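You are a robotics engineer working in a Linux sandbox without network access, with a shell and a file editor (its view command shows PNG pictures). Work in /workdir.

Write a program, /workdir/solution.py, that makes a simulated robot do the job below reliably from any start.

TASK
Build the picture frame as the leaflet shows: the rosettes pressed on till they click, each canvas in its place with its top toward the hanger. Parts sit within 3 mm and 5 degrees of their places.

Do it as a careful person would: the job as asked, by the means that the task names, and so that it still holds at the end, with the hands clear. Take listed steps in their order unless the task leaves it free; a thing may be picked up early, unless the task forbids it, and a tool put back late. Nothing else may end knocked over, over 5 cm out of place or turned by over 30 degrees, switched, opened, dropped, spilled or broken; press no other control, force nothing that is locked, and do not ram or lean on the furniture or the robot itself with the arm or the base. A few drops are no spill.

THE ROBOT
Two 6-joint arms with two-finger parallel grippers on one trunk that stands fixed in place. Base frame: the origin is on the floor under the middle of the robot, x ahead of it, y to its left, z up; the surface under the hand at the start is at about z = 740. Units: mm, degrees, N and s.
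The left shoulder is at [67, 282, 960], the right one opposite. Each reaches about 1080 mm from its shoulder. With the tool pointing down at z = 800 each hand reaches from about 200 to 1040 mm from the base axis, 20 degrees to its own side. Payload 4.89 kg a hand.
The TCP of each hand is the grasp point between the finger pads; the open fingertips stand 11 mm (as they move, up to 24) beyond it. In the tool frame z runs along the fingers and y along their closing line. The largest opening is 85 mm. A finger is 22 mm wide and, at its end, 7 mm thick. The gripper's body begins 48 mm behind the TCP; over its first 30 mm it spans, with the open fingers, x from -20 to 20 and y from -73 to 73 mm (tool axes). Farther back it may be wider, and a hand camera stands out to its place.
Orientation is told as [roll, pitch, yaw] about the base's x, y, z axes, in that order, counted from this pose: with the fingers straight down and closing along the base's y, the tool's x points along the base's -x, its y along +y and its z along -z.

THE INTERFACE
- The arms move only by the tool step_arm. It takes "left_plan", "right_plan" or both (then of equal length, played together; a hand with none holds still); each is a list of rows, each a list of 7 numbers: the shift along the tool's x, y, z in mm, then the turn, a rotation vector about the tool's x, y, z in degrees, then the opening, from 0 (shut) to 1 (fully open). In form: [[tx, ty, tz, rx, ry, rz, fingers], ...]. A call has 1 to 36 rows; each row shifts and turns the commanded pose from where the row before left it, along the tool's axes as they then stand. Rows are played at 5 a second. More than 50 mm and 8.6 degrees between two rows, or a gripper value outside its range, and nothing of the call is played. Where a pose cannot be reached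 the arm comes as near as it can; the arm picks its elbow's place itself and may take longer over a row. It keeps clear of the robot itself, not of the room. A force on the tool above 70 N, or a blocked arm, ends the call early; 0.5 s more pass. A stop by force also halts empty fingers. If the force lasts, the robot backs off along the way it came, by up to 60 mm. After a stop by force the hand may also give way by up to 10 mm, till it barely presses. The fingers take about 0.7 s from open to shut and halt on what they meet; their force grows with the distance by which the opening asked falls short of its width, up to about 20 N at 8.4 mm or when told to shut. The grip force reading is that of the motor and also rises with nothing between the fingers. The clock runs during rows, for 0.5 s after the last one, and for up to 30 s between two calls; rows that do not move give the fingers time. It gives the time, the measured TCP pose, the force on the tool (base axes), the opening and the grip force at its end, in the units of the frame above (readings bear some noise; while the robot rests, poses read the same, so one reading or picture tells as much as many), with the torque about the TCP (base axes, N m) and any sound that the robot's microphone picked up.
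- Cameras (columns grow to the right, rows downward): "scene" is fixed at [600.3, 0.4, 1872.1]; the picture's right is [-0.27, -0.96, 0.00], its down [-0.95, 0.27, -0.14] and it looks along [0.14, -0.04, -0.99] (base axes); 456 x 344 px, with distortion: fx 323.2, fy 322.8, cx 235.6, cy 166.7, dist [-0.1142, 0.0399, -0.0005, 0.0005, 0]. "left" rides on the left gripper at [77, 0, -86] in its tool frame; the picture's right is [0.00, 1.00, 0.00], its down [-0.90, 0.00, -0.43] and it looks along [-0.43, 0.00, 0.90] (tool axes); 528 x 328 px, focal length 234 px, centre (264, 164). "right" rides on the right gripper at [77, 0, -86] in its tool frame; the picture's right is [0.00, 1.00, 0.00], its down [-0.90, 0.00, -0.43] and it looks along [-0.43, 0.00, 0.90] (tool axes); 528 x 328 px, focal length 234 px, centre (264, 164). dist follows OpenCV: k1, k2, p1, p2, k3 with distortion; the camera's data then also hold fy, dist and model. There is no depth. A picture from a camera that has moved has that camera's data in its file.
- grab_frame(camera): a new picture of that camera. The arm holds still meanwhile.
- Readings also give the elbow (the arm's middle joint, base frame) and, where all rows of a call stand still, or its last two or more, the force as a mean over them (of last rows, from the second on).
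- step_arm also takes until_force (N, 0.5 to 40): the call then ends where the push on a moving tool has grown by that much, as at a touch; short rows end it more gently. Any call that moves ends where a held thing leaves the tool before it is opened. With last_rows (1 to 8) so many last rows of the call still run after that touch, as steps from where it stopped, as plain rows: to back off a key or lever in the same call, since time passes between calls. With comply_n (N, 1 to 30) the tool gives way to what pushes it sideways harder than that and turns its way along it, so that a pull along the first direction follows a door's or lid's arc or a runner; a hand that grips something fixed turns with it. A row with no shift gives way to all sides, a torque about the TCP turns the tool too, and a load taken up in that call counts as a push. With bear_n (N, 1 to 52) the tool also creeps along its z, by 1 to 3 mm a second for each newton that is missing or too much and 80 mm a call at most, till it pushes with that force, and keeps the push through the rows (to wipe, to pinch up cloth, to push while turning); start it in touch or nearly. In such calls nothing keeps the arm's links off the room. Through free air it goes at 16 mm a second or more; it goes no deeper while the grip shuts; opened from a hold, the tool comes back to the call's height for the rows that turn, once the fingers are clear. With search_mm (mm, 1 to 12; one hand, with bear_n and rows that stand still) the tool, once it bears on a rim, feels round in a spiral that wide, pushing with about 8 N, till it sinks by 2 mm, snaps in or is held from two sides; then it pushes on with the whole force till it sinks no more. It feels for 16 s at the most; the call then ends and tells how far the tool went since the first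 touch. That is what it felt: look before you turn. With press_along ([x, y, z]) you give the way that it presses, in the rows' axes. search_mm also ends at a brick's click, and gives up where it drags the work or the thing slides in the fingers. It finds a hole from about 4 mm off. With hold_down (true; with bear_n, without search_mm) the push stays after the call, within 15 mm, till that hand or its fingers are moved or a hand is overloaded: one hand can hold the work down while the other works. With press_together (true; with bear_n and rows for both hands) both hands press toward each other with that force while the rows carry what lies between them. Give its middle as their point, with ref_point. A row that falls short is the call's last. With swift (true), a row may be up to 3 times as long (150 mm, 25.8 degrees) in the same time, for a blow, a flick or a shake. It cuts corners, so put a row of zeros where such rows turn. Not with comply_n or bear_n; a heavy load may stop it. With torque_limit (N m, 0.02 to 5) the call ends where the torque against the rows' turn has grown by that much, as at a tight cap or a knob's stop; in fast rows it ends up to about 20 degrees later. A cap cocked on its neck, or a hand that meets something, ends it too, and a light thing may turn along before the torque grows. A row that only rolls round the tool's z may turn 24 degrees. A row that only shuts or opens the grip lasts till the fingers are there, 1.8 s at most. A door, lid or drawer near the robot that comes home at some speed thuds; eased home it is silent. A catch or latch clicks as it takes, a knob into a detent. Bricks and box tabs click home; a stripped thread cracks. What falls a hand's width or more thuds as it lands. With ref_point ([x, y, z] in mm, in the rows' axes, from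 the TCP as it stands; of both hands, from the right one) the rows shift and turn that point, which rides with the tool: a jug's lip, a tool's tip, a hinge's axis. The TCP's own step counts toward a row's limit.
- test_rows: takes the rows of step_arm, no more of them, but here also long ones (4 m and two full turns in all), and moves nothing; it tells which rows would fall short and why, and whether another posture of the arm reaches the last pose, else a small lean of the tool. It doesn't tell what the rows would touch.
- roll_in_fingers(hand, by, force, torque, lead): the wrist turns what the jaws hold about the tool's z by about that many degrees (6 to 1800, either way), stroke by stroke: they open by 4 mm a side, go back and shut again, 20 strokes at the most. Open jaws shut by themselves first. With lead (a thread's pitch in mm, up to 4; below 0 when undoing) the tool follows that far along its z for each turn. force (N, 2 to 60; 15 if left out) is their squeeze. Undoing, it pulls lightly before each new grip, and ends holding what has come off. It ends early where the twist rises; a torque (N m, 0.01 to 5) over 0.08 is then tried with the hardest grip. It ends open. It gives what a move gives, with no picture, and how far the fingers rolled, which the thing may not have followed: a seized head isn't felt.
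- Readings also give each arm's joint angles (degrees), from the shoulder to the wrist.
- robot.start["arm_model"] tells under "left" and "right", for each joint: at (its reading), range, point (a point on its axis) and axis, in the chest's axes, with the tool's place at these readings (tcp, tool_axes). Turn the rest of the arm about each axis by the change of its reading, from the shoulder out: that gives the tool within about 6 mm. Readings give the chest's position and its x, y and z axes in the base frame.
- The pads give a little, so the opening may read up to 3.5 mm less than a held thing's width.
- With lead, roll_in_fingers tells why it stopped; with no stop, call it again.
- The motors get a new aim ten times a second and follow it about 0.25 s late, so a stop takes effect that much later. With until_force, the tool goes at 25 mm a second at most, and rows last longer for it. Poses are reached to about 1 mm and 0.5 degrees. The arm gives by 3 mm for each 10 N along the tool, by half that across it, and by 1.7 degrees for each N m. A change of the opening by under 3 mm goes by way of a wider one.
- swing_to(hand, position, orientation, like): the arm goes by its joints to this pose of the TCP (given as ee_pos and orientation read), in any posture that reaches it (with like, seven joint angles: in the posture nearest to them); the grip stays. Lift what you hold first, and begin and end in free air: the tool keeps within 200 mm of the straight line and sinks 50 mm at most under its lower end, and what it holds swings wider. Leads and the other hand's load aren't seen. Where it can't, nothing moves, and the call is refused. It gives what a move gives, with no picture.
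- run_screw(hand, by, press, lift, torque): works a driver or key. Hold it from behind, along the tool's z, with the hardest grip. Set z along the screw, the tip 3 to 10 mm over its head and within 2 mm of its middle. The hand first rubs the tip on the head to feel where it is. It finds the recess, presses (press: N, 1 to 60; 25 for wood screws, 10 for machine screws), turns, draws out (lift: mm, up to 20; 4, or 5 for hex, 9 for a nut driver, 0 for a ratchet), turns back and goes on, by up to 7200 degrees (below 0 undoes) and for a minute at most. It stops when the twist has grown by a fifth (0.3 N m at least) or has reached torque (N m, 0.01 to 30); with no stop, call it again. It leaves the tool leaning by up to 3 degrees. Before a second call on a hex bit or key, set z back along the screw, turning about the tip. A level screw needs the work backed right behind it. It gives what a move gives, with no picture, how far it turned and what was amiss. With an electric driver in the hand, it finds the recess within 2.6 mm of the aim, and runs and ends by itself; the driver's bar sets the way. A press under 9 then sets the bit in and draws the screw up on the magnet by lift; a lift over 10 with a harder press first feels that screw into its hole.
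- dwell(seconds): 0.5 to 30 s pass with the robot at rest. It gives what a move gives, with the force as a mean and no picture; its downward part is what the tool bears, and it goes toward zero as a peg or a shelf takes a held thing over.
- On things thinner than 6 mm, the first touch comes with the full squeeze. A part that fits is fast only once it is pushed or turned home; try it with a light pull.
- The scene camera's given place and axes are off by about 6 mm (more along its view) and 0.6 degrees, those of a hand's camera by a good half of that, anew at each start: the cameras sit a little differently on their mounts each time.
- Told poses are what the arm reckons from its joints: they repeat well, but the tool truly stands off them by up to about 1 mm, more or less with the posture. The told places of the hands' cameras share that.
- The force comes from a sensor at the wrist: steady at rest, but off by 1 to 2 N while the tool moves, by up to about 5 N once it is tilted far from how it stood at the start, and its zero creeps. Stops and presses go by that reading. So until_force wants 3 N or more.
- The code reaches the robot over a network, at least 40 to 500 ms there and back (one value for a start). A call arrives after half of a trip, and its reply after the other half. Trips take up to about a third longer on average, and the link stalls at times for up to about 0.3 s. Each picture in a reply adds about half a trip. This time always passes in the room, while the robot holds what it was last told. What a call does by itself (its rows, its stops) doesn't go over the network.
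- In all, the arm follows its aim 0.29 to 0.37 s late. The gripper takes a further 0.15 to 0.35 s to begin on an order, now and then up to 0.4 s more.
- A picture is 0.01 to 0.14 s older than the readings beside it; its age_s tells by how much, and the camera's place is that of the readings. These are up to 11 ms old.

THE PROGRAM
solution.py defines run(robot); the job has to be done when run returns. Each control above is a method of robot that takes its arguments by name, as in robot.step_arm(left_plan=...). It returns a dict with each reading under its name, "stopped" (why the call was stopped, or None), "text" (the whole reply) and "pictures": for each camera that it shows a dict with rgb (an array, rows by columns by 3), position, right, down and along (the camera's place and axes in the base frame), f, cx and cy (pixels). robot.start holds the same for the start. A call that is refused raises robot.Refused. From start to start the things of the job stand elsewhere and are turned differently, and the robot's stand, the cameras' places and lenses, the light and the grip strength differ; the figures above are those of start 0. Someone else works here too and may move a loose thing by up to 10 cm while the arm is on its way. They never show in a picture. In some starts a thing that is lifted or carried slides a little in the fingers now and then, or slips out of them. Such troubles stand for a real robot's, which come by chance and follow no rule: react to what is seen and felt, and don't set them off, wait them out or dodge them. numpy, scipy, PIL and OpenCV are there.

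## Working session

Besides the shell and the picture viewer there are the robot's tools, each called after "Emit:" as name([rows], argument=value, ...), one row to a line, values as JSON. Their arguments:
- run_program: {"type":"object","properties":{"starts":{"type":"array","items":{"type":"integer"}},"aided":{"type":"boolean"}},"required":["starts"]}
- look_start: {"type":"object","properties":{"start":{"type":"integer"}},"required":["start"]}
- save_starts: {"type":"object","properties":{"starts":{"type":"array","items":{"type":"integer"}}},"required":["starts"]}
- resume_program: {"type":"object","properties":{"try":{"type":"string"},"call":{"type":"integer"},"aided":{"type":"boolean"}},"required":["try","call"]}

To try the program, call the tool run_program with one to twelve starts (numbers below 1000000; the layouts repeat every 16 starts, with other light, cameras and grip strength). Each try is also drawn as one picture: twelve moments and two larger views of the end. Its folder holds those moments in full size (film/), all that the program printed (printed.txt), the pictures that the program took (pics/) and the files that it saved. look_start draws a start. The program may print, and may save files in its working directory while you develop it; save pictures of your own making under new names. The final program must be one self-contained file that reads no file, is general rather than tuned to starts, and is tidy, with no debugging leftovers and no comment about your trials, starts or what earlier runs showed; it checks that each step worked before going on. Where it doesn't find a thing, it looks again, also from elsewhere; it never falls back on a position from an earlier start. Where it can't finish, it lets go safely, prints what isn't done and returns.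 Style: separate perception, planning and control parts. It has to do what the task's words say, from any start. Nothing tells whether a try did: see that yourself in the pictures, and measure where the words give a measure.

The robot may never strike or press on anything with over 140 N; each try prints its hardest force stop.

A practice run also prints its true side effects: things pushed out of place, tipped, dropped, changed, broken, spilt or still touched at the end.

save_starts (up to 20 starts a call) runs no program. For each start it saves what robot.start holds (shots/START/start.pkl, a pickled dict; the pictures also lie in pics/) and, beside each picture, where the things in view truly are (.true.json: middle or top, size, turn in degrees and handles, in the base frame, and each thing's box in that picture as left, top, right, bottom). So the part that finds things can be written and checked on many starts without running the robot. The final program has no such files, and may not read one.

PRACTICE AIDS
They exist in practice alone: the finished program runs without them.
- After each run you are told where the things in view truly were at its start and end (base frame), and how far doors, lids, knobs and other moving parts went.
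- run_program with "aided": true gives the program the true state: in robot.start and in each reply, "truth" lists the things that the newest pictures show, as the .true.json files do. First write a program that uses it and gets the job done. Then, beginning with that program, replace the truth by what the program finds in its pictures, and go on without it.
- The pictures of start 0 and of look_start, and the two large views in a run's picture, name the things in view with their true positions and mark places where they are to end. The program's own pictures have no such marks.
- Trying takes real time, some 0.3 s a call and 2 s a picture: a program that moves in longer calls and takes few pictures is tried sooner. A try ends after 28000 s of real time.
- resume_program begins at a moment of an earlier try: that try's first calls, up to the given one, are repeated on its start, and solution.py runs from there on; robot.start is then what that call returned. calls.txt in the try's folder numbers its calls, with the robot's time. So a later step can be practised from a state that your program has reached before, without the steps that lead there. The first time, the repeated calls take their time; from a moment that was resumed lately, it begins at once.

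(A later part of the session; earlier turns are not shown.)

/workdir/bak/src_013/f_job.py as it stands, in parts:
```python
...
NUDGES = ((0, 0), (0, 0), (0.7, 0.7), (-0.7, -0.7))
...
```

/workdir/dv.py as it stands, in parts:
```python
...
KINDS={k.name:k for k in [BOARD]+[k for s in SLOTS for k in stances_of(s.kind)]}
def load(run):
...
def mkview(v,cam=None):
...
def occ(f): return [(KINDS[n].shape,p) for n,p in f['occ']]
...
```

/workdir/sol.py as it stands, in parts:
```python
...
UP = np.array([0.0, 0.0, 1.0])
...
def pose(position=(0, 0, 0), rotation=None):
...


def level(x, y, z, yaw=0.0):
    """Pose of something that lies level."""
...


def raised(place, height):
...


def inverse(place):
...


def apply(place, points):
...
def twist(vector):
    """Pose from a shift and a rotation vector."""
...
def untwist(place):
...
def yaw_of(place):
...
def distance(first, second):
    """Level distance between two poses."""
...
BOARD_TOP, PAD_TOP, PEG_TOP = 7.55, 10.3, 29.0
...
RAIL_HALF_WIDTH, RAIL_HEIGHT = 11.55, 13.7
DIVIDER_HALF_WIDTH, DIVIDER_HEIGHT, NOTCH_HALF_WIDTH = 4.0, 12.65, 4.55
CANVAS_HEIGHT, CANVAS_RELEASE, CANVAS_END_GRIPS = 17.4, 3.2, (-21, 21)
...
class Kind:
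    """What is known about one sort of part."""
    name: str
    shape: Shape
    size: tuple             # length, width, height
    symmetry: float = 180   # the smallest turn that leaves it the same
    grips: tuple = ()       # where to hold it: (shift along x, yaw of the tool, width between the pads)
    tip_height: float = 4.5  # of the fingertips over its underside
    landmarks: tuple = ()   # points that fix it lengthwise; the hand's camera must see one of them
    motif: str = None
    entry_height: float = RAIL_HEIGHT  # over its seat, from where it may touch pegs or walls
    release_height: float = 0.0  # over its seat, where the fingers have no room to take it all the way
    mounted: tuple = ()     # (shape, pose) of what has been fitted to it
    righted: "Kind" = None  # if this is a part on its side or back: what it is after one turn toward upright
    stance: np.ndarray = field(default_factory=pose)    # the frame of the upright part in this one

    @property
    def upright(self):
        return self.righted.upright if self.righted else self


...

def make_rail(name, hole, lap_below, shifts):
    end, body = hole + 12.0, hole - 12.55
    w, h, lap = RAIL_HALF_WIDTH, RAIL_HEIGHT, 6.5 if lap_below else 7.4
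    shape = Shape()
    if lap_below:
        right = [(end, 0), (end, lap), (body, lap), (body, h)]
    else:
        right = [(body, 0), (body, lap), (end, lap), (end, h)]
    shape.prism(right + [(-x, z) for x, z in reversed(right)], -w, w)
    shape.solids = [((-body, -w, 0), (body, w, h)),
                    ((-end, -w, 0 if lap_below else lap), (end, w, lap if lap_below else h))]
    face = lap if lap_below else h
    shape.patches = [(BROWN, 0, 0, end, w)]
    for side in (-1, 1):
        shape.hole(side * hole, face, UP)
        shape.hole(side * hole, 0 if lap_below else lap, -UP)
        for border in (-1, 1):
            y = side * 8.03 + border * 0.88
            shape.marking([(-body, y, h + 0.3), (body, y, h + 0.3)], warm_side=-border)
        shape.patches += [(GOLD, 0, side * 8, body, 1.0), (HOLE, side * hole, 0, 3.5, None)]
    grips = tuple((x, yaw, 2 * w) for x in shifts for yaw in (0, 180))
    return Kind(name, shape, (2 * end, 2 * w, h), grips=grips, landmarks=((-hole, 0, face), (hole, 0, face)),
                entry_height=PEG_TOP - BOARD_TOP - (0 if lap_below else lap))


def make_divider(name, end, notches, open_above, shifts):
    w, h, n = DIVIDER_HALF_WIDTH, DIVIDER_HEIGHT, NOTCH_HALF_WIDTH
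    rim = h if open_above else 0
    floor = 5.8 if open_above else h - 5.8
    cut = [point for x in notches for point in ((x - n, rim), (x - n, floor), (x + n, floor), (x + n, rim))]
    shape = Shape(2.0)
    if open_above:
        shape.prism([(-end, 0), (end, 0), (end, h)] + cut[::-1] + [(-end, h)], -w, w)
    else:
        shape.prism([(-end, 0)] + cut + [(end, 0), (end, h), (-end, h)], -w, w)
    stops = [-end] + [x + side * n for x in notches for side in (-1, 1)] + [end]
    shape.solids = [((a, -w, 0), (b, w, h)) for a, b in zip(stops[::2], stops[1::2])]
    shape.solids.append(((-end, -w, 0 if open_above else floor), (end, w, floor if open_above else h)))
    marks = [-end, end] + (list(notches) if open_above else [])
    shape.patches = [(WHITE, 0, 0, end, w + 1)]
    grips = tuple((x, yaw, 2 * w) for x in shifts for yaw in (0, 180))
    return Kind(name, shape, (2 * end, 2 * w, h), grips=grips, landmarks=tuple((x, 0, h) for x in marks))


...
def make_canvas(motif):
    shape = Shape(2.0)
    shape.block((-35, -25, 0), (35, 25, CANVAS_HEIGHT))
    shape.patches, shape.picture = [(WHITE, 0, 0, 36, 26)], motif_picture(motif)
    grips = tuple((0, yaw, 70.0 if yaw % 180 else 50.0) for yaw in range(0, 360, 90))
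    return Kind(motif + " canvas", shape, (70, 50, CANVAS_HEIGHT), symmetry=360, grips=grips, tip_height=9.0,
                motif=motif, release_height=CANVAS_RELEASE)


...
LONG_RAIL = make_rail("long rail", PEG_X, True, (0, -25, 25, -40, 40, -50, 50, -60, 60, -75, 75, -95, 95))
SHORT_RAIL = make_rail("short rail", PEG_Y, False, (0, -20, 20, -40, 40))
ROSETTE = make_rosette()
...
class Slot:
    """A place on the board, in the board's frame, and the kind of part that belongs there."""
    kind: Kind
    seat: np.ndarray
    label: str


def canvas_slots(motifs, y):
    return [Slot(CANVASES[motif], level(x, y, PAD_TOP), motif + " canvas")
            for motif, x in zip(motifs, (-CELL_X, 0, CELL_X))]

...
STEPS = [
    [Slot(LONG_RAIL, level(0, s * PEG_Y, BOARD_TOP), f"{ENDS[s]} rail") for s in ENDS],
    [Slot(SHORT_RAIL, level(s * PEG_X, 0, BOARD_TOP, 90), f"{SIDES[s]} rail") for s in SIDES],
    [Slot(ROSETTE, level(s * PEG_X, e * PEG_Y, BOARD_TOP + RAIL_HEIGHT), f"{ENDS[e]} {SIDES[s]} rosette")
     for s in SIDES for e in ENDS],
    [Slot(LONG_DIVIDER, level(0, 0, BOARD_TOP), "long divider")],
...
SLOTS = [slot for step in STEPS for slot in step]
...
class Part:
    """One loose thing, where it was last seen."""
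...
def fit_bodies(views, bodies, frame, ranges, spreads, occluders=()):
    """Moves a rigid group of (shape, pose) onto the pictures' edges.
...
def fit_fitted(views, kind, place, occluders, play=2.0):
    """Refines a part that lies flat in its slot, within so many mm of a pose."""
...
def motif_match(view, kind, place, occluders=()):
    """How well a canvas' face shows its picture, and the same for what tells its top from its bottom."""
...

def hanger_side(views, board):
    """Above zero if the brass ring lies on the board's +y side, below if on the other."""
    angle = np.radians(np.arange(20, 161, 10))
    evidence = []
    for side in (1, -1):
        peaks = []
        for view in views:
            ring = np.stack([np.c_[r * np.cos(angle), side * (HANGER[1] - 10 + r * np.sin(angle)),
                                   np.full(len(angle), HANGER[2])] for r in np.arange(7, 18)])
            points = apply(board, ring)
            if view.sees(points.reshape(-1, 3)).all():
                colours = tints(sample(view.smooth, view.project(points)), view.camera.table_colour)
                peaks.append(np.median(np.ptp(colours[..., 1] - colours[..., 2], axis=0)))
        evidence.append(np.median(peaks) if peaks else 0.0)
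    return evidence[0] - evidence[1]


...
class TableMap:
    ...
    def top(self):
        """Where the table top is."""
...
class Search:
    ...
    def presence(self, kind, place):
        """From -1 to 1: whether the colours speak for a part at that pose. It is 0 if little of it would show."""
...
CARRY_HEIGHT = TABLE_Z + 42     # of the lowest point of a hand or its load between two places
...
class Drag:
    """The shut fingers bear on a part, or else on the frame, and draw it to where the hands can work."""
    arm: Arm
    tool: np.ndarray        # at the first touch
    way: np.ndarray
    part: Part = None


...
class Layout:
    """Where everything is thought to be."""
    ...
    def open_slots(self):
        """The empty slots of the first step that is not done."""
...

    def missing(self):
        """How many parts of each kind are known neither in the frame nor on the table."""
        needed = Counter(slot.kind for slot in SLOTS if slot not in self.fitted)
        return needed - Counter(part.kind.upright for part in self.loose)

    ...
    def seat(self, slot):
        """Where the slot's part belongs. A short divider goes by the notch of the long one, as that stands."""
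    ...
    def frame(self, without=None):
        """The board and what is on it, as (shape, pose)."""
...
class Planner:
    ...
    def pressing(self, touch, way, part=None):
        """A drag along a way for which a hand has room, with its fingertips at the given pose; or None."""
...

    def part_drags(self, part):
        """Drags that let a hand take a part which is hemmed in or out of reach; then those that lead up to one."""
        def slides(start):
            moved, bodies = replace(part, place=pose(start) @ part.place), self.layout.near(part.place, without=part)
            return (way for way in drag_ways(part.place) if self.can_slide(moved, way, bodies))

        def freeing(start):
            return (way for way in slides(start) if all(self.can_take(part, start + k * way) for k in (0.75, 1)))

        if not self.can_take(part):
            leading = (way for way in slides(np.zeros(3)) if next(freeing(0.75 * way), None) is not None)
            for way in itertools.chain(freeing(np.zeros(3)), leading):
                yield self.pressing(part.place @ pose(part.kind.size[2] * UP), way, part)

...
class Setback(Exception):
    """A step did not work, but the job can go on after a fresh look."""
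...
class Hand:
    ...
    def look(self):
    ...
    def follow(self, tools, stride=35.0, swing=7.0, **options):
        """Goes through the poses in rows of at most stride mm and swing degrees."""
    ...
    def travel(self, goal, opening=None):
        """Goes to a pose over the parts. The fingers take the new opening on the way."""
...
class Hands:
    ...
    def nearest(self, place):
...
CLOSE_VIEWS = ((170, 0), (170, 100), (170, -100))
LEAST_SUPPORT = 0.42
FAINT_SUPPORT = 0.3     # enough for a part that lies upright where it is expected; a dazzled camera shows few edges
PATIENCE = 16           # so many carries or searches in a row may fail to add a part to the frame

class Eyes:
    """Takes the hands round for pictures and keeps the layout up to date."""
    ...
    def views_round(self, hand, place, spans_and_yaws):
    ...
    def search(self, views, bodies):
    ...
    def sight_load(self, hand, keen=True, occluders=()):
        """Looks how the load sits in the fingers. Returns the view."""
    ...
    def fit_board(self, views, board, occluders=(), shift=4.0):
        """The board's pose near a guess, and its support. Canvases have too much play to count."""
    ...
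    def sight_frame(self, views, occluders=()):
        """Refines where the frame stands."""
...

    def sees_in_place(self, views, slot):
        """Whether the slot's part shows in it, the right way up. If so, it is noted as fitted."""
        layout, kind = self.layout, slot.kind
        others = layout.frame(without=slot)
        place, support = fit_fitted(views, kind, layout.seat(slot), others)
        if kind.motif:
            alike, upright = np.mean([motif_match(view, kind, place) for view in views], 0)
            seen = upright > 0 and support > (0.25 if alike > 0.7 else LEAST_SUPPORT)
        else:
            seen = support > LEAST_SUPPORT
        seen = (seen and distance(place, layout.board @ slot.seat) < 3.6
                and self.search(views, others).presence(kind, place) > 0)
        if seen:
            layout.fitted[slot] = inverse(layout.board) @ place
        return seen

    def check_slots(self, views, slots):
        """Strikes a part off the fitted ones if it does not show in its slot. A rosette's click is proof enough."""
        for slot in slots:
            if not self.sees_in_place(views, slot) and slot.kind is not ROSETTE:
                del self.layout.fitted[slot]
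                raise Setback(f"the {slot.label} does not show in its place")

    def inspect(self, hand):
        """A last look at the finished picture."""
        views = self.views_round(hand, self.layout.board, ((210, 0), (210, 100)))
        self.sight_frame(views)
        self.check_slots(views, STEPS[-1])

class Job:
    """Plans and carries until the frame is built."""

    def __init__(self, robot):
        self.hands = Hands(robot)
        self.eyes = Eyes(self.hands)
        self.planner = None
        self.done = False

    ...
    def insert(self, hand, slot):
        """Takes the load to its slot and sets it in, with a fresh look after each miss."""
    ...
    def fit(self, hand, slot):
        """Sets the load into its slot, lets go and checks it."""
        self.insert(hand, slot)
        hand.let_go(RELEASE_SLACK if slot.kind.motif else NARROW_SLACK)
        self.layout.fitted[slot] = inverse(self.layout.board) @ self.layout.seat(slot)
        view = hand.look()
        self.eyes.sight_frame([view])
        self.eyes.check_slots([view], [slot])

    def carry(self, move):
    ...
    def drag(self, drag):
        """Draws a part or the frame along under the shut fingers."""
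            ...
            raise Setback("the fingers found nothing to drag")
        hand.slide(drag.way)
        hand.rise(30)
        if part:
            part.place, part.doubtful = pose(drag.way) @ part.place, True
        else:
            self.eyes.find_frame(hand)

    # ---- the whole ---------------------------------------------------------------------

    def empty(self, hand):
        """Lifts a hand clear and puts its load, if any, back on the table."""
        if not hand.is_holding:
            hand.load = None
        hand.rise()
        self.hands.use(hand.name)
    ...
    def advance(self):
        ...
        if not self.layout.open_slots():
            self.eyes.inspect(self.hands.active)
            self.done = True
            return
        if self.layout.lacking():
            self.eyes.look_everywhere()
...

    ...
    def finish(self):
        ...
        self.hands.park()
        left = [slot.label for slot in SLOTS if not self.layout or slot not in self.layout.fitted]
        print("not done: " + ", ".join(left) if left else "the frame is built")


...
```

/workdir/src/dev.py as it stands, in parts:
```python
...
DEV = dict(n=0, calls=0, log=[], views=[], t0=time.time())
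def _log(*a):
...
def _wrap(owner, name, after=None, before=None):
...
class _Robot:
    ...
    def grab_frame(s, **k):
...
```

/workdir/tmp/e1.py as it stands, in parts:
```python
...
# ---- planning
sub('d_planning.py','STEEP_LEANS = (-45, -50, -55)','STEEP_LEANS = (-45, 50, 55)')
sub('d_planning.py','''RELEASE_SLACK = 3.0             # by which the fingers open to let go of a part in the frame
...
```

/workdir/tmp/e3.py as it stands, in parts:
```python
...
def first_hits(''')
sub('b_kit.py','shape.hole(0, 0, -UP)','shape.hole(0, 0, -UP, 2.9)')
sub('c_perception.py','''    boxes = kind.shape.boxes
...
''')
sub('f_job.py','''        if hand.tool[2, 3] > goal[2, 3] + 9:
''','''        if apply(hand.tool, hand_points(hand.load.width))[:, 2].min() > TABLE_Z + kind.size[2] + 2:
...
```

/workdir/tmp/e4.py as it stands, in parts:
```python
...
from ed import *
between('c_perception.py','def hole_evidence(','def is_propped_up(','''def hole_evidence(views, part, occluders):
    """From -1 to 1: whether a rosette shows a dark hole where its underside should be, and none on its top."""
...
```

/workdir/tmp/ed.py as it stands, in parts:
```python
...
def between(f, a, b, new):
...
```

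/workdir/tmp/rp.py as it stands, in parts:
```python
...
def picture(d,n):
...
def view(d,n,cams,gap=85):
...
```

View /workdir/tmp/ends.png

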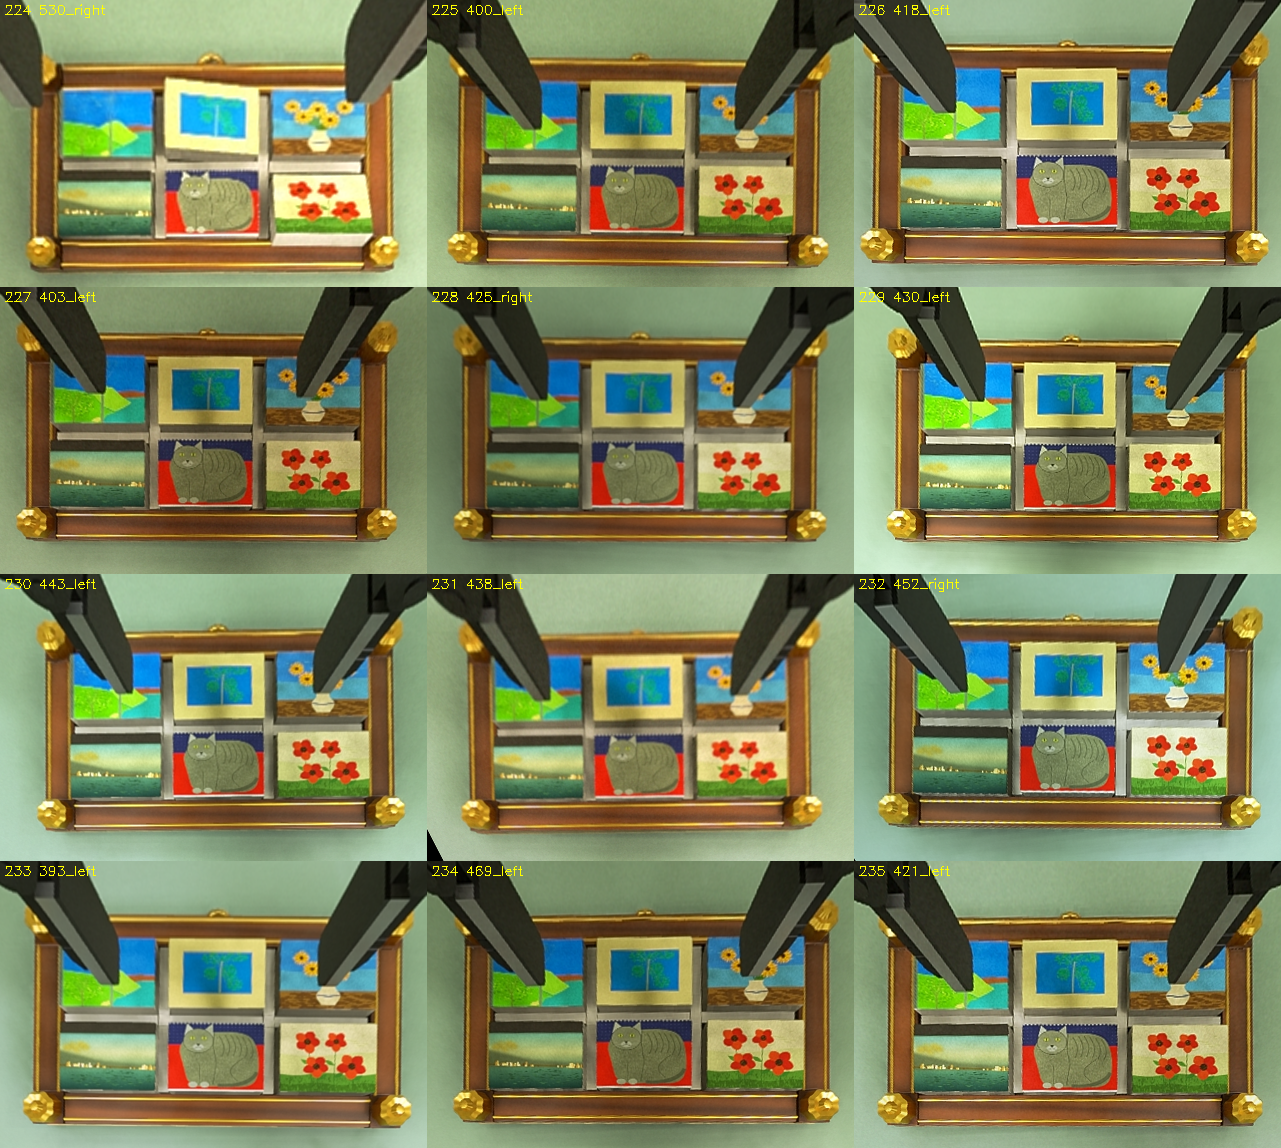

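```bash
cd /workdir/tmp && cat > tilt1.py <<'E'
from rp import *
import pickle,time
S=pickle.load(open('set.pkl','rb'))
def riding(seat):
    for side in ((1,0),(-1,0),(0,1),(0,-1)):
        half=np.array([35*side[0],25*side[1],0.]); span=2*np.linalg.norm(half)
        ang=np.degrees(np.arcsin(10.4/span))
        rot=twist(np.r_[0,0,0,ang*np.cross(half,UP)/np.linalg.norm(half)])
        yield seat@pose(2.5*half/np.linalg.norm(half))@pose(-half)@rot@pose(half)
def layout_for(d,V):
    L=Layout(S[d]['board'],None); L.fitted={s:s.seat for s in SLOTS}
    E=Eyes(None); E.layout=L
    b,sup=E.fit_board(V,L.board,shift=12)
    if sup<0.5: return None
    L.board=b; b,sup=E.fit_board(V,L.board); L.board=b
    return L
def test(V,L,slot):
    k=slot.kind; others=L.frame(without=slot); seat=L.seat(slot)
    p,s=fit_fitted(V,k,seat,others); out=[(s,np.mean([motif_match(v,k,p)[0] for v in V]),p)]
    for g in riding(seat):
        f=fit_bodies(V,[(k.shape,g)],g,(3,3,0,0,0,3),(3,3,.3,.3,.3,3),others); p=f.motion@g
        out.append((f.support,np.mean([motif_match(v,k,p)[0] for v in V]),p))
    return out
if __name__=='__main__':
    for d in ['029_start224','029_start225','029_start229','028_start218','029_start231']:
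        N=S[d]['N']; V=[view(d,n,S[d]['cams']) for n in N[-2:]]
        L=layout_for(d,V)
        if L is None: print(d,'no board'); continue
        for slot in STEPS[-1]:
            t=time.time(); o=test(V,L,slot)
            print(d,slot.label[:5],'sup',np.array([x[0] for x in o]),'mot',np.array([x[1] for x in o]),f'{time.time()-t:.1f}s')
E
python3 tilt1.py
```

```text
029_start224 hill  sup [0.83 0.47 0.49 0.37 0.45] mot [0.96 0.47 0.91 0.49 0.87] 0.3s
029_start224 palm  sup [0.61 0.61 0.87 0.48 0.52] mot [0.83 0.85 0.97 0.9  0.9 ] 0.4s
029_start224 sunfl sup [0.77 0.6  0.53 0.42 0.43] mot [0.98 0.65 0.61 0.65 0.6 ] 0.3s
029_start224 harbo sup [0.64 0.52 0.49 0.55 0.57] mot [0.97 0.9  0.66 0.83 0.76] 0.3s
029_start224 cat c sup [0.74 0.53 0.52 0.53 0.53] mot [0.98 0.88 0.86 0.93 0.93] 0.3s
029_start224 poppy sup [0.43 0.33 0.31 0.4  0.84] mot [0.69 0.74 0.64 0.66 0.98] 0.4s
029_start225 hill  sup [0.78 0.56 0.43 0.37 0.46] mot [0.96 0.46 0.36 0.41 0.45] 0.3s
029_start225 palm  sup [0.95 0.46 0.51 0.45 0.47] mot [0.97 0.88 0.9  0.87 0.86] 0.4s
029_start225 sunfl sup [0.8  0.63 0.55 0.52 0.39] mot [0.97 0.89 0.64 0.81 0.69] 0.3s
029_start225 harbo sup [0.59 0.48 0.4  0.33 0.52] mot [0.97 0.9  0.78 0.54 0.84] 0.4s
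029_start225 cat c sup [0.83 0.66 0.48 0.56 0.49] mot [0.99 0.92 0.78 0.92 0.9 ] 0.4s
029_start225 poppy sup [0.69 0.5  0.52 0.6  0.48] mot [0.96 0.87 0.86 0.54 0.88] 0.4s
029_start229 hill  sup [0.71 0.63 0.55 0.43 0.51] mot [0.96 0.76 0.73 0.75 0.8 ] 0.3s
029_start229 palm  sup [0.95 0.48 0.64 0.57 0.5 ] mot [0.98 0.89 0.85 0.9  0.86] 0.3s
029_start229 sunfl sup [0.56 0.58 0.57 0.54 0.43] mot [0.97 0.83 0.65 0.78 0.66] 0.3s
029_start229 harbo sup [0.89 0.43 0.59 0.56 0.55] mot [0.98 0.83 0.8  0.8  0.82] 0.3s
029_start229 cat c sup [0.82 0.59 0.46 0.56 0.59] mot [0.98 0.88 0.76 0.92 0.92] 0.4s
029_start229 poppy sup [0.83 0.57 0.44 0.65 0.62] mot [0.95 0.92 0.86 0.82 0.79] 0.3s
028_start218 hill  sup [0.76 0.65 0.42 0.42 0.53] mot [0.96 0.82 0.71 0.74 0.81] 0.4s
028_start218 palm  sup [0.93 0.45 0.56 0.47 0.59] mot [0.96 0.85 0.89 0.87 0.85] 0.4s
028_start218 sunfl sup [0.71 0.6  0.62 0.68 0.52] mot [0.48 0.48 0.48 0.46 0.47] 0.3s
028_start218 harbo sup [0.77 0.38 0.47 0.51 0.54] mot [0.98 0.88 0.82 0.83 0.85] 0.3s
028_start218 cat c sup [0.87 0.63 0.57 0.4  0.61] mot [0.99 0.89 0.77 0.91 0.89] 0.2s
028_start218 poppy sup [0.77 0.55 0.56 0.56 0.42] mot [0.95 0.89 0.86 0.89 0.86] 0.3s
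029_start231 hill  sup [0.59 0.58 0.45 0.34 0.53] mot [0.95 0.71 0.78 0.7  0.79] 0.3s
029_start231 palm  sup [0.93 0.46 0.41 0.43 0.47] mot [0.95 0.86 0.87 0.84 0.78] 0.3s
029_start231 sunfl sup [0.74 0.53 0.52 0.41 0.48] mot [0.97 0.92 0.64 0.74 0.67] 0.3s
029_start231 harbo sup [0.71 0.54 0.34 0.5  0.39] mot [0.97 0.83 0.69 0.84 0.81] 0.4s
029_start231 cat c sup [0.81 0.47 0.55 0.62 0.61] mot [0.95 0.9  0.86 0.94 0.89] 0.4s
029_start231 poppy sup [0.89 0.68 0.24 0.4  0.65] mot [0.96 0.9  0.86 0.87 0.85] 0.3s
```

```bash
cd /workdir/tmp && cat > tilt2.py <<'E'
from tilt1 import *
R=[]
for d in list(S)[int(sys.argv[1])::2]:
    N=S[d]['N']; V=[view(d,n,S[d]['cams']) for n in N[-2:]]
    L=layout_for(d,V)
    if L is None: print(d,'no board'); continue
    for slot in STEPS[-1]:
        for nm,W in (('2',V),('a',V[:1]),('b',V[1:])):
            o=test(W,L,slot); R.append((d,slot.label,nm,np.array([x[:2] for x in o])))
pickle.dump(R,open(f'tilt{sys.argv[1]}.pkl','wb'))
E
(OMP_NUM_THREADS=1 python3 tilt2.py 0 & OMP_NUM_THREADS=1 python3 tilt2.py 1; wait)
python3 - <<'E'
import pickle,numpy as np
np.set_printoptions(precision=2,suppress=True,linewidth=200)
R=pickle.load(open('/workdir/tmp/tilt0.pkl','rb'))+pickle.load(open('/workdir/tmp/tilt1.pkl','rb'))
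for w in (0,1,2,3):
  for nm in '2ab':
    m=sorted([((o@(1,w))[1:].max()-(o@(1,w))[0],d[-3:],l[:4]) for d,l,n,o in R if n==nm],reverse=True)
    print(w,nm,len(m),[(round(float(a),2),b,c) for a,b,c in m[:7]])
E
```

```text
0 2 234 [(0.41, '224', 'popp'), (0.25, '224', 'palm'), (0.2, '216', 'harb'), (0.12, '217', 'sunf'), (0.1, '230', 'sunf'), (0.08, '233', 'sunf'), (0.06, '228', 'harb')]
0 a 234 [(0.49, '224', 'palm'), (0.28, '224', 'popp'), (0.09, '201', 'harb'), (0.09, '200', 'harb'), (0.07, '227', 'sunf'), (0.06, '217', 'hill'), (0.03, '230', 'hill')]
0 b 234 [(0.35, '213', 'sunf'), (0.34, '224', 'popp'), (0.34, '233', 'sunf'), (0.33, '233', 'popp'), (0.31, '223', 'popp'), (0.26, '229', 'hill'), (0.26, '205', 'harb')]
1 2 234 [(0.69, '224', 'popp'), (0.4, '224', 'palm'), (0.08, '216', 'harb'), (0.02, '233', 'sunf'), (0.01, '217', 'sunf'), (0.01, '202', 'sunf'), (-0.0, '223', 'popp')]
1 a 234 [(0.67, '218', 'sunf'), (0.67, '218', 'sunf'), (0.57, '232', 'hill'), (0.55, '200', 'hill'), (0.51, '224', 'palm'), (0.48, '219', 'sunf'), (0.45, '235', 'hill')]
1 b 234 [(0.64, '224', 'popp'), (0.37, '213', 'sunf'), (0.31, '233', 'sunf'), (0.31, '233', 'popp'), (0.3, '200', 'harb'), (0.28, '221', 'sunf'), (0.28, '232', 'harb')]
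2 2 234 [(0.98, '224', 'popp'), (0.54, '224', 'palm'), (-0.01, '202', 'sunf'), (-0.02, '223', 'popp'), (-0.04, '216', 'harb'), (-0.04, '233', 'sunf'), (-0.05, '207', 'hill')]
2 a 234 [(1.5, '218', 'sunf'), (1.45, '218', 'sunf'), (1.4, '219', 'sunf'), (1.24, '232', 'hill'), (1.22, '200', 'hill'), (1.22, '235', 'hill'), (0.53, '224', 'palm')]
2 b 234 [(1.05, '224', 'popp'), (0.4, '213', 'sunf'), (0.36, '200', 'harb'), (0.33, '221', 'sunf'), (0.32, '232', 'harb'), (0.31, '233', 'sunf'), (0.29, '233', 'popp')]
3 2 234 [(1.26, '224', 'popp'), (0.69, '224', 'palm'), (-0.03, '202', 'sunf'), (-0.05, '223', 'popp'), (-0.06, '207', 'hill'), (-0.1, '233', 'sunf'), (-0.1, '218', 'sunf')]
3 a 234 [(2.43, '218', 'sunf'), (2.33, '219', 'sunf'), (2.23, '218', 'sunf'), (1.98, '235', 'hill'), (1.91, '232', 'hill'), (1.89, '200', 'hill'), (0.55, '224', 'palm')]
3 b 234 [(1.62, '224', 'popp'), (0.42, '213', 'sunf'), (0.41, '200', 'harb'), (0.38, '221', 'sunf'), (0.37, '224', 'palm'), (0.36, '232', 'harb'), (0.34, '233', 'sunf')]
```

```bash
cd /workdir && ls -d runs/*/dev.pkl | sed 's#runs/##; s#_start.*##' | sort | uniq -c | tail -12; cat dv.py | head -30; df -h . | tail -1; cat src/exp3.py; python3 - <<'E'
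import json,glob
f=sorted(glob.glob('/workdir/shots/*/pics/*true.json'))[0]; print(open(f).read()[:900])
E
```

```text
      7 012
      6 013
     12 014
      2 015
     10 016
     10 021
      1 022
     10 023
      3 024
      8 025
     12 026
      4 028
"""dv.py RUN scale cols n... : views with fitted outlines -> tmp/a.png"""
import sys,pickle,glob
from sol import *
KINDS={k.name:k for k in [BOARD]+[k for s in SLOTS for k in stances_of(s.kind)]}
def load(run):
    d=glob.glob(f'/workdir/runs/{run}*')[0] if not run.startswith('/') else run
    return pickle.load(open(d+'/dev.pkl','rb'))
def mkview(v,cam=None):
    w=View.__new__(View); w.tool=v['tool']; w.gap=v['gap']; w.rgb=v['rgb']; w.focal=v['focal']; w.centre=v['centre']; w.size=np.array(v['rgb'].shape[1::-1]); w.camera=cam or Camera(v['mount'],v['table']); w.n=v['n']; return w
def occ(f): return [(KINDS[n].shape,p) for n,p in f['occ']]
def draw(w,items,sc,label=''):
    im=cv2.resize(w.rgb[...,::-1],None,fx=sc,fy=sc,interpolation=cv2.INTER_CUBIC)
    for kind,place,oc,col in items:
        pts,*_=w.visible_edges(kind.shape,place,oc)
        for u,v in (w.project(pts)+.5)*sc-.5: cv2.circle(im,(int(round(u)),int(round(v))),1 if sc>1.4 else 0,col,-1)
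    cv2.putText(im,label,(4,16),0,.55,(0,0,255),2); return im
def tile(ims,cols):
    while len(ims)%cols: ims.append(ims[0]*0)
    cv2.imwrite('/workdir/tmp/a.png',np.vstack([np.hstack(ims[i:i+cols]) for i in range(0,len(ims),cols)]))
if __name__=='__main__':
    D=load(sys.argv[1]); sc=float(sys.argv[2]); ims=[]
    for a in sys.argv[4:]:
        v=D['views'][int(a.rstrip('p'))]; w=mkview(v)
        ims.append(draw(w,[] if a.endswith('p') else [(KINDS[f['kind']],f['after'],occ(f),(255,0,255) if f['what']=='board' else (255,255,0)) for f in v['fits']],sc,a))
    tile(ims,int(sys.argv[3]))
/dev/vda        252G   14G   68G  17% /
# ---- development only: the wide survey overlooks some parts, to exercise the hints ----
_lfp = Eyes.look_for_parts
def _blind(eyes, views, table_map, least_support=0.0):
    before = list(eyes.layout.loose)
    _lfp(eyes, views, table_map, least_support)
    if len(views) >= 6 and 'truth' in eyes.hands.robot.start:
        new = [p for p in eyes.layout.loose if p not in before]
        hide = [p for p in new if p.kind in (SHORT_DIVIDER, LONG_DIVIDER, CANVASES['harbour'])]
        for kind in (ROSETTE, SHORT_RAIL):
            hide += sorted((p for p in new if p.kind is kind), key=lambda p: p.place[1, 3])[:1]
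        eyes.layout.loose = [p for p in eyes.layout.loose if p not in hide]
        _log('BLIND', [p.kind.name for p in hide])
Eyes.look_for_parts = _blind
_wrap(Eyes, 'follow_hints', lambda r, s, eyes: (_log('HINTS done, lacking', [k.name for k in eyes.layout.lacking()]), print('hints: still lacking', [k.name for k in eyes.layout.lacking()])), lambda eyes: _log('HINTS', [k.name for k in eyes.layout.lacking()]))
{"time_s": 0.0, "things": [{"name": "backing board", "centre": [906.0, -50.0, 754.0], "size": [279.0, 182.0, 29.0], "yaw": -90.0, "tilt": 0, "foot_top_z": [740.0, 769.0], "box": [21, 198, 162, 261]}, {"name": "long frame rail", "centre": [715.0, -81.0, 747.0], "size": [279.0, 23.0, 14.0], "yaw": -85.0, "tilt": 0, "foot_top_z": [740.0, 754.0], "box": [0, 142, 133, 166]}, {"name": "short frame rail", "centre": [936.0, -232.0, 747.0], "size": [159.0, 23.0, 14.0], "yaw": 2.0, "tilt": 0, "foot_top_z": [740.0, 754.0], "box": [3, 215, 48, 269]}, {"name": "long frame rail", "centre": [782.0, -15.0, 747.0], "size": [279.0, 23.0, 14.0], "yaw": -89.0, "tilt": 0, "foot_top_z": [740.0, 754.0], "box": [32, 177, 173, 193]}, {"name": "short frame rail", "centre": [917.0, -326.0, 747.0], "size": [159.0, 23.0, 14.0], "yaw": -41.0, "tilt": 0, "foot_top_z": [740.0, 754.0]}, {"name": "long divider", "centre"
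```

```bash
cd /workdir/tmp && cat > tilt3.py <<'E'
import sys; sys.path.insert(0,'/workdir')
from dv import *
np.set_printoptions(precision=2,suppress=True,linewidth=200)
WALL=10.4
def perches(kind):
    if kind.motif:
        return [twist((2.5*x,2.5*y,WALL*((abs(x)+abs(y))/2 or 1),12*y,-8.5*x,0)) for x,y in itertools.product((0,-1,1),repeat=2)]
    h=kind.entry_height
    return [twist((2*s,0,h/2,0,-s*np.degrees(h/kind.size[0]),0)) for s in (-1,1)]
def test(V,k,seat,others):
    fits=[fit_fitted(V,k,seat,others)]
    for g in perches(k):
        g=seat@g; sw=np.degrees(5/k.size[0])
        f=fit_bodies(V,[(k.shape,g)],g,(4,4,0,0,0,sw),(3,3,.3,.3,.3,sw),others); fits.append((f.motion@g,f.support))
    return np.array([(s,*( [motif_match(v,k,p)[0] for v in V] if k.motif else [0])) for p,s in fits])
if __name__=='__main__':
    R=[]
    for d in sorted(glob.glob('/workdir/runs/02[68]_*')+glob.glob('/workdir/runs/021_*'))[int(sys.argv[1])::2]:
        D=load(d)
        for v in D['views'][:-2]:
            fs=[f for f in v['fits'] if f['what']=='fitted' and f['kind']!='rosette']
            if len(fs)==1 and v['table'] is not None:
                f=fs[0]; R.append((d[-12:],v['n'],f['kind'],test([mkview(v)],KINDS[f['kind']],f['before'],occ(f))))
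    pickle.dump(R,open(f'tilt{sys.argv[1]}.pkl','wb'))
E
time (OMP_NUM_THREADS=1 python3 tilt3.py 0 & OMP_NUM_THREADS=1 python3 tilt3.py 1; wait)
python3 - <<'E'
import pickle,numpy as np
np.set_printoptions(precision=2,suppress=True,linewidth=200)
R=pickle.load(open('/workdir/tmp/tilt0.pkl','rb'))+pickle.load(open('/workdir/tmp/tilt1.pkl','rb'))
for kind in ('canvas','long rail','short rail','long divider','short divider'):
  for w in (0,2) if kind=='canvas' else (0,):
    m=sorted([((o@(1,w))[1:].max()-(o@(1,w))[0],d,n,l[:4],o[0]) for d,n,l,o in R if kind in l],key=lambda r:-r[0])
    print(kind,w,len(m),'median',round(np.median([r[0] for r in m]),2)); [print('    ',round(float(a),2),*b) for a,*b in m[:6]]
E
```

```text
canvas 0 157 median -0.08
     0.44 026_start200 94 palm [0.39 0.12]
     0.41 /021_start62 151 cat  [0.52 0.19]
     0.39 /021_start62 144 cat  [0.53 0.19]
     0.33 /021_start51 371 palm [0.46 0.09]
     0.3 /021_start63 154 hill [0.5  0.87]
     0.29 /021_start51 334 palm [0.64 0.2 ]
canvas 2 157 median -0.26
     0.5 026_start200 94 palm [0.39 0.12]
     0.45 /021_start62 151 cat  [0.52 0.19]
     0.45 /021_start51 371 palm [0.46 0.09]
     0.44 /021_start51 334 palm [0.64 0.2 ]
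     0.41 /021_start51 335 palm [0.47 0.08]
     0.39 /021_start62 144 cat  [0.53 0.19]
long rail 0 66 median -0.14
     0.25 /021_start49 32 long [0.32 0.  ]
     0.13 /021_start61 41 long [0.37 0.  ]
     0.1 /021_start61 31 long [0.21 0.  ]
     0.1 /021_start48 32 long [0.29 0.  ]
     0.06 /021_start62 32 long [0.15 0.  ]
     0.04 /021_start49 33 long [0.24 0.  ]
short rail 0 50 median -0.19
     0.09 /021_start49 56 shor [0.66 0.  ]
     -0.04 026_start211 43 shor [0.62 0.  ]
     -0.07 026_start204 43 shor [0.78 0.  ]
     -0.07 028_start213 51 shor [0.86 0.  ]
     -0.09 026_start205 38 shor [0.93 0.  ]
     -0.09 026_start208 38 shor [0.93 0.  ]
long divider 0 26 median -0.2
     0.33 /021_start58 107 long [0.32 0.  ]
     0.13 /021_start58 106 long [0.5 0. ]
     0.02 /021_start58 108 long [0.34 0.  ]
     -0.01 026_start211 73 long [0.75 0.  ]
     -0.03 /021_start49 107 long [1. 0.]
     -0.04 026_start201 64 long [0.97 0.  ]
short divider 0 82 median -0.08
     0.52 /021_start49 148 shor [0.29 0.  ]
     0.5 /021_start49 181 shor [0.28 0.  ]
     0.48 /021_start49 126 shor [0.29 0.  ]
     0.4 /021_start49 161 shor [0.14 0.  ]
     0.37 /021_start49 128 shor [0.19 0.  ]
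     0.36 /021_start49 139 shor [0.19 0.  ]
real	1m9.590s
user	2m9.006s
sys	0m2.981s
```

```bash
cd /workdir/tmp && python3 - <<'E'
import pickle,numpy as np
np.set_printoptions(precision=2,suppress=True,linewidth=200)
R=pickle.load(open('/workdir/tmp/tilt0.pkl','rb'))+pickle.load(open('/workdir/tmp/tilt1.pkl','rb'))
R=[r for r in R if '021' not in r[0]]
for kind in ('canvas','long rail','short rail','long divider','short divider'):
  for w in (0,2,4) if kind=='canvas' else (0,):
    m=sorted([((o@(1,w))[1:].max()-(o@(1,w))[0],d,n,l[:4],o[0],(o@(1,w))[1:].argmax(),o[1+(o@(1,w))[1:].argmax()]) for d,n,l,o in R if kind in l],key=lambda r:-r[0])
    print(kind,w,len(m),'median',round(np.median([r[0] for r in m]),2)); [print('    ',round(float(a),2),*b) for a,*b in m[:6]]
E
```

```text
canvas 0 99 median -0.11
     0.44 026_start200 94 palm [0.39 0.12] 6 [0.83 0.15]
     0.27 026_start203 110 harb [0.6  0.97] 0 [0.88 0.86]
     0.26 026_start211 108 cat  [0.57 0.9 ] 6 [0.83 0.75]
     0.22 028_start213 186 harb [0.62 0.96] 7 [0.84 0.8 ]
     0.18 026_start207 104 harb [0.6  0.92] 2 [0.79 0.89]
     0.17 026_start206 93 harb [0.65 0.97] 0 [0.82 0.8 ]
canvas 2 99 median -0.31
     0.5 026_start200 94 palm [0.39 0.12] 6 [0.83 0.15]
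     0.17 026_start207 104 harb [0.6  0.92] 1 [0.78 0.91]
     0.09 026_start203 110 harb [0.6  0.97] 3 [0.72 0.96]
     0.07 026_start210 103 palm [0.74 0.98] 3 [0.87 0.96]
     0.07 026_start211 108 cat  [0.57 0.9 ] 3 [0.68 0.88]
     0.06 026_start200 95 palm [0.95 0.1 ] 0 [0.67 0.26]
canvas 4 99 median -0.4
     0.56 026_start200 94 palm [0.39 0.12] 6 [0.83 0.15]
     0.41 026_start200 95 palm [0.95 0.1 ] 7 [0.49 0.32]
     0.17 026_start207 104 harb [0.6  0.92] 1 [0.78 0.91]
     0.1 026_start211 93 hill [0.84 0.86] 3 [0.72 0.91]
     0.07 026_start203 110 harb [0.6  0.97] 3 [0.72 0.96]
     0.03 026_start211 108 cat  [0.57 0.9 ] 3 [0.68 0.88]
long rail 0 32 median -0.15
     0.01 /028_start51 28 long [0.65 0.  ] 1 [0.66 0.  ]
     -0.01 026_start201 33 long [0.68 0.  ] 1 [0.68 0.  ]
     -0.01 /028_start56 28 long [0.69 0.  ] 1 [0.68 0.  ]
     -0.02 028_start218 49 long [0.77 0.  ] 1 [0.75 0.  ]
     -0.03 026_start209 36 long [0.68 0.  ] 1 [0.65 0.  ]
     -0.03 028_start218 44 long [0.66 0.  ] 1 [0.63 0.  ]
short rail 0 32 median -0.19
     -0.04 026_start211 43 shor [0.62 0.  ] 0 [0.58 0.  ]
     -0.07 026_start204 43 shor [0.78 0.  ] 1 [0.71 0.  ]
     -0.07 028_start213 51 shor [0.86 0.  ] 0 [0.79 0.  ]
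     -0.09 026_start205 38 shor [0.93 0.  ] 0 [0.84 0.  ]
     -0.09 026_start208 38 shor [0.93 0.  ] 0 [0.84 0.  ]
     -0.09 026_start206 38 shor [0.78 0.  ] 0 [0.68 0.  ]
long divider 0 16 median -0.2
     -0.01 026_start211 73 long [0.75 0.  ] 0 [0.74 0.  ]
     -0.04 026_start201 64 long [0.97 0.  ] 1 [0.92 0.  ]
     -0.07 028_start213 114 long [0.87 0.  ] 0 [0.8 0. ]
     -0.14 026_start202 70 long [0.9 0. ] 0 [0.76 0.  ]
     -0.18 026_start210 72 long [1. 0.] 0 [0.82 0.  ]
     -0.19 026_start206 70 long [1. 0.] 0 [0.81 0.  ]
short divider 0 32 median -0.11
     0.0 028_start218 140 shor [1. 0.] 1 [1. 0.]
     -0.05 /028_start51 185 shor [1. 0.] 1 [0.95 0.  ]
     -0.07 026_start209 90 shor [1. 0.] 1 [0.93 0.  ]
     -0.07 026_start210 82 shor [1. 0.] 1 [0.93 0.  ]
     -0.07 026_start202 80 shor [1. 0.] 1 [0.93 0.  ]
     -0.08 026_start209 83 shor [1. 0.] 0 [0.92 0.  ]
```

```bash
cd /workdir && python3 - <<'E'
import sys; sys.path.insert(0,'tmp'); from ed import *
sub('b_kit.py','''    mounted: tuple = ()     # (shape, pose) of what has been fitted to it
''','''    perches: tuple = ()     # poses over its seat in which it may stay caught on pegs or walls
    mounted: tuple = ()     # (shape, pose) of what has been fitted to it
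''')
sub('b_kit.py','''def make_rail(name''','''def bar_perches(length, height):
    """The poses of a bar with either end caught at that height."""
    return tuple(twist((2 * end, 0, height / 2, 0, -end * np.degrees(height / length), 0)) for end in (-1, 1))


def canvas_perches():
    """The poses of a canvas that lies on one wall of its cell, or on two with a corner down, or level on top."""
    height = BOARD_TOP + (RAIL_HEIGHT + DIVIDER_HEIGHT) / 2 - PAD_TOP
    return tuple(twist((2.5 * x, 2.5 * y, height * ((abs(x) + abs(y)) / 2 or 1),
                        y * np.degrees(height / 50), -x * np.degrees(height / 70), 0))
                 for x, y in itertools.product((-1, 0, 1), repeat=2))


def make_rail(name''')
sub('b_kit.py','''    return Kind(name, shape, (2 * end, 2 * w, h), grips=grips, landmarks=((-hole, 0, face), (hole, 0, face)),
                entry_height=PEG_TOP - BOARD_TOP - (0 if lap_below else lap))''','''    on_pegs = PEG_TOP - BOARD_TOP - (0 if lap_below else lap)
    return Kind(name, shape, (2 * end, 2 * w, h), grips=grips, landmarks=((-hole, 0, face), (hole, 0, face)),
                entry_height=on_pegs, perches=bar_perches(2 * end, on_pegs))''')
sub('b_kit.py','''grips=grips, landmarks=tuple((x, 0, h) for x in marks))''','''grips=grips, landmarks=tuple((x, 0, h) for x in marks),
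                perches=bar_perches(2 * end, RAIL_HEIGHT))''')
sub('b_kit.py','''motif=motif, release_height=CANVAS_RELEASE)''','''motif=motif, release_height=CANVAS_RELEASE, perches=canvas_perches())''')
sub('b_kit.py','''    seat: np.ndarray
    label: str
''','''    seat: np.ndarray
    label: str

    def is_caught(self, place):
        """Whether its part, at that pose in the board's frame, has not gone all the way down."""
        return place[2, 3] > self.seat[2, 3] + 2.5
''')
sub('c_perception.py','''def hanger_side(''','''def mean_motif_match(views, kind, place):
    """The same as a mean over the views that show enough of it. Zeros for a part that bears no picture."""
    matches = [motif_match(view, kind, place) for view in views if kind.motif]
    return np.mean([match for match in matches if any(match)] or [(0.0, 0.0)], 0)


def fit_in_slot(views, kind, seat, occluders):
    """Refines a part that lies flat in its slot, unless it clearly looks caught on a wall or a peg."""
    fits, swing = [fit_fitted(views, kind, seat, occluders)], np.degrees(5 / kind.size[0])
    for place in (seat @ perch for perch in kind.perches):
        fit = fit_bodies(views, [(kind.shape, place)], place, (4, 4, 0, 0, 0, swing), (3, 3, 0.3, 0.3, 0.3, swing),
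                         occluders)
        fits.append((fit.motion @ place, fit.support))
    merits = [support + 2 * mean_motif_match(views, kind, place)[0] for place, support in fits]
    merits[0] += 0.18 if kind.motif else 0.1
    return fits[np.argmax(merits)]


def hanger_side(''')
sub('d_planning.py','''    def missing(self):''','''    def caught(self):
        """The slots whose parts lie over them, but not all the way down."""
        return [slot for slot, place in self.fitted.items() if slot.is_caught(place)]

    def missing(self):''')
sub('d_planning.py','''    def part_drags(self''','''    def nudge(self, slot):
        """A drag that draws a caught canvas to the middle of its cell and a little farther downhill; or None."""
        place = self.layout.board @ self.layout.fitted[slot]
        way = (self.layout.seat(slot)[:3, 3] - place[:3, 3] + 12 * place[:3, 2]) * (1, 1, 0)
        return self.pressing(level(*apply(place, (CANVAS_HEIGHT + 2) * UP), yaw_of(place)), way)

    def part_drags(self''')
sub('d_planning.py','''"""The shut fingers bear on a part, or else on the frame, and draw it to where the hands can work."""''','''"""The shut fingers bear on a loose part, or else on the frame or on what lies in it, and draw it along."""''')
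between('f_job.py','    def sees_in_place(','class Job:','''    def sees_in_place(self, views, slot):
        """Whether the slot's part shows in it or caught just over it, the right way up. If so, its pose is noted."""
        layout, kind = self.layout, slot.kind
        others = layout.frame(without=slot)
        place, support = fit_in_slot(views, kind, layout.seat(slot), others)
        on_board, (alike, upright) = inverse(layout.board) @ place, mean_motif_match(views, kind, place)
        seen = (support > (0.25 if alike > 0.7 else LEAST_SUPPORT) and (upright > 0 or not kind.motif)
                and distance(on_board, slot.seat) < (12 if slot.is_caught(on_board) else 3.6)
                and self.search(views, others).presence(kind, place) > 0)
        if seen:
            layout.fitted[slot] = on_board
        return seen

    def check_slots(self, views, slots):
        """Strikes a part off the fitted ones if it does not show in its slot. A rosette's click is proof enough."""
        self.sight_frame(views)
        for slot in slots:
            if not self.sees_in_place(views, slot) and slot.kind is not ROSETTE:
                del self.layout.fitted[slot]
                raise Setback(f"the {slot.label} does not show in its place")

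    def inspect(self, place, slots):
        """Checks some slots round a place from several sides."""
        self.check_slots(self.views_round(self.hands.nearest(place), place, INSPECTION_VIEWS), slots)


''')
sub('f_job.py','''        view = hand.look()
        self.eyes.sight_frame([view])
        self.eyes.check_slots([view], [slot])
''','''        self.eyes.check_slots([hand.look()], [slot])
''')
sub('f_job.py','''LEAST_SUPPORT = 0.42''','''INSPECTION_VIEWS = ((210, -100), (210, 0), (210, 100))
LEAST_SUPPORT = 0.42''')
sub('f_job.py','''PATIENCE = 16 ''','''NUDGES = 3              # so often a caught canvas is drawn toward its cell before it is taken up again
PATIENCE = 16 ''')
sub('f_job.py','''    # ---- the whole ---''','''    def ease_in(self, slot):
        """Sees to a part that seems caught over its slot. If it cannot be nudged in, it counts as loose again."""
        layout = self.layout
        for attempt in itertools.count():
            self.eyes.inspect(layout.seat(slot), [slot])
            if slot not in layout.caught():
                return
            print(f"the {slot.label} has not gone all the way down")
            nudge = self.planner.nudge(slot) if slot.kind.motif and attempt < NUDGES else None
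            if nudge is None:
                layout.loose.append(Part(slot.kind, layout.board @ layout.fitted.pop(slot)))
                return
            self.drag(nudge)

    # ---- the whole ---''')
sub('f_job.py','''            self.eyes.inspect(self.hands.active)
            self.done = True
            return
''','''            self.eyes.inspect(self.layout.board, STEPS[-1])
        for slot in self.layout.caught():
            self.ease_in(slot)
        if not self.layout.open_slots():
            self.done = True
            return
''')
sub('f_job.py','''        left = [slot.label for slot in SLOTS if not self.layout or slot not in self.layout.fitted]
''','''        seated = set(self.layout.fitted) - set(self.layout.caught()) if self.layout else ()
        left = [slot.label for slot in SLOTS if slot not in seated]
''')
E
cat > src/exp4.py <<'E'
# ---- development only: lets parts go beside their seats so that they catch ----
_insert4 = Job.insert
def _truth(job, hand):
    r = hand.robot.grab_frame(camera='scene') if False else hand.reading
    return [(t['name'][:9], t['centre'], t['tilt']) for t in r.get('truth', []) if t['centre'][2] > 752 and t['tilt'] > 1]
def _askew(job, hand, slot):
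    if 'truth' not in hand.robot.start or slot in DEV.setdefault('did', set()): return _insert4(job, hand, slot)
    rng = DEV.setdefault('rng', np.random.default_rng(int(abs(hand.camera.mount[0, 3] * 1e4))))
    if 'bars' not in DEV: DEV['bars'] = [STEPS[rng.choice([0, 1, 3])][0], STEPS[4][rng.integers(2)]]
    if not slot.kind.motif and slot not in DEV['bars']: return _insert4(job, hand, slot)
    DEV['did'].add(slot); load = hand.load; L = job.layout; kind = slot.kind
    hand.travel(raised(L.seat(slot), CARRY_HEIGHT - L.seat(slot)[2, 3]) @ inverse(load.held))
    view = job.eyes.sight_load(hand); job.eyes.sight_frame([view], [(kind.shape, view.tool @ load.held)])
    if kind.motif:
        side = [(1, 0), (-1, 0), (0, 1), (0, -1), (1, 0), (-1, 0), (0, 1), (0, -1), (1, 1), (-1, 1), (1, -1), (-1, -1)][rng.integers(12)]
        off = level(*(np.array(side) * rng.uniform(2.5, 7, 2) + rng.normal(0, .3, 2)), 12.5, rng.normal(0, 1.2))
        goal = L.seat(slot) @ off @ inverse(load.held)
        hand.follow([raised(goal, 8), goal], stride=4, until_force=5)
    else:
        s = rng.choice([-1, 1]); h = kind.entry_height
        if kind in (LONG_RAIL, SHORT_RAIL): off = level(s * 2, 0, h + 1.5)
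        else: off = level(s * rng.uniform(2.5, 4), 0, h + 1.5)
        if kind in (LONG_RAIL, SHORT_RAIL):
            hole = kind.landmarks[1][0]; off = pose((-s * hole, 0, 0)) @ level(0, 0, h - 2, np.degrees(6 / (2 * hole))) @ pose((s * hole, 0, 0))
        goal = L.seat(slot) @ off @ inverse(load.held)
        hand.follow([raised(goal, 8), goal], stride=4, until_force=5)
    _log('INJECT', slot.label, off[:2, 3]); print('inject', slot.label, off[:2, 3].round(1))
Job.insert = _askew
def _seen(r, s, eyes, views, slot):
    L = eyes.layout; p = inverse(slot.seat) @ L.fitted[slot] if slot in L.fitted else None
    t = _truth(None, eyes.hands.active)
    _log('SEES', slot.label, len(views), r, None if p is None else untwist(p), 'TRUE', t)
_wrap(Eyes, 'sees_in_place', _seen)
E
./build.sh src/dev.py src/exp4.py && python3 -c "import solution" && python3 tmp/unused.py; awk 'length>120' sol.py | head; grep -n "def _wrap\|fit_fitted" src/dev.py | head
```

```text
never read: ['_', '__iter__']
undefined: []
9:def _wrap(owner, name, after=None, before=None):
48:_wrap(G, 'fit_fitted', lambda r, s, views, kind, place, occ, play=2: _note(views, 'fitted' if play > 1 else 'wall', kind, place, r[0], r[1], occ))
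```

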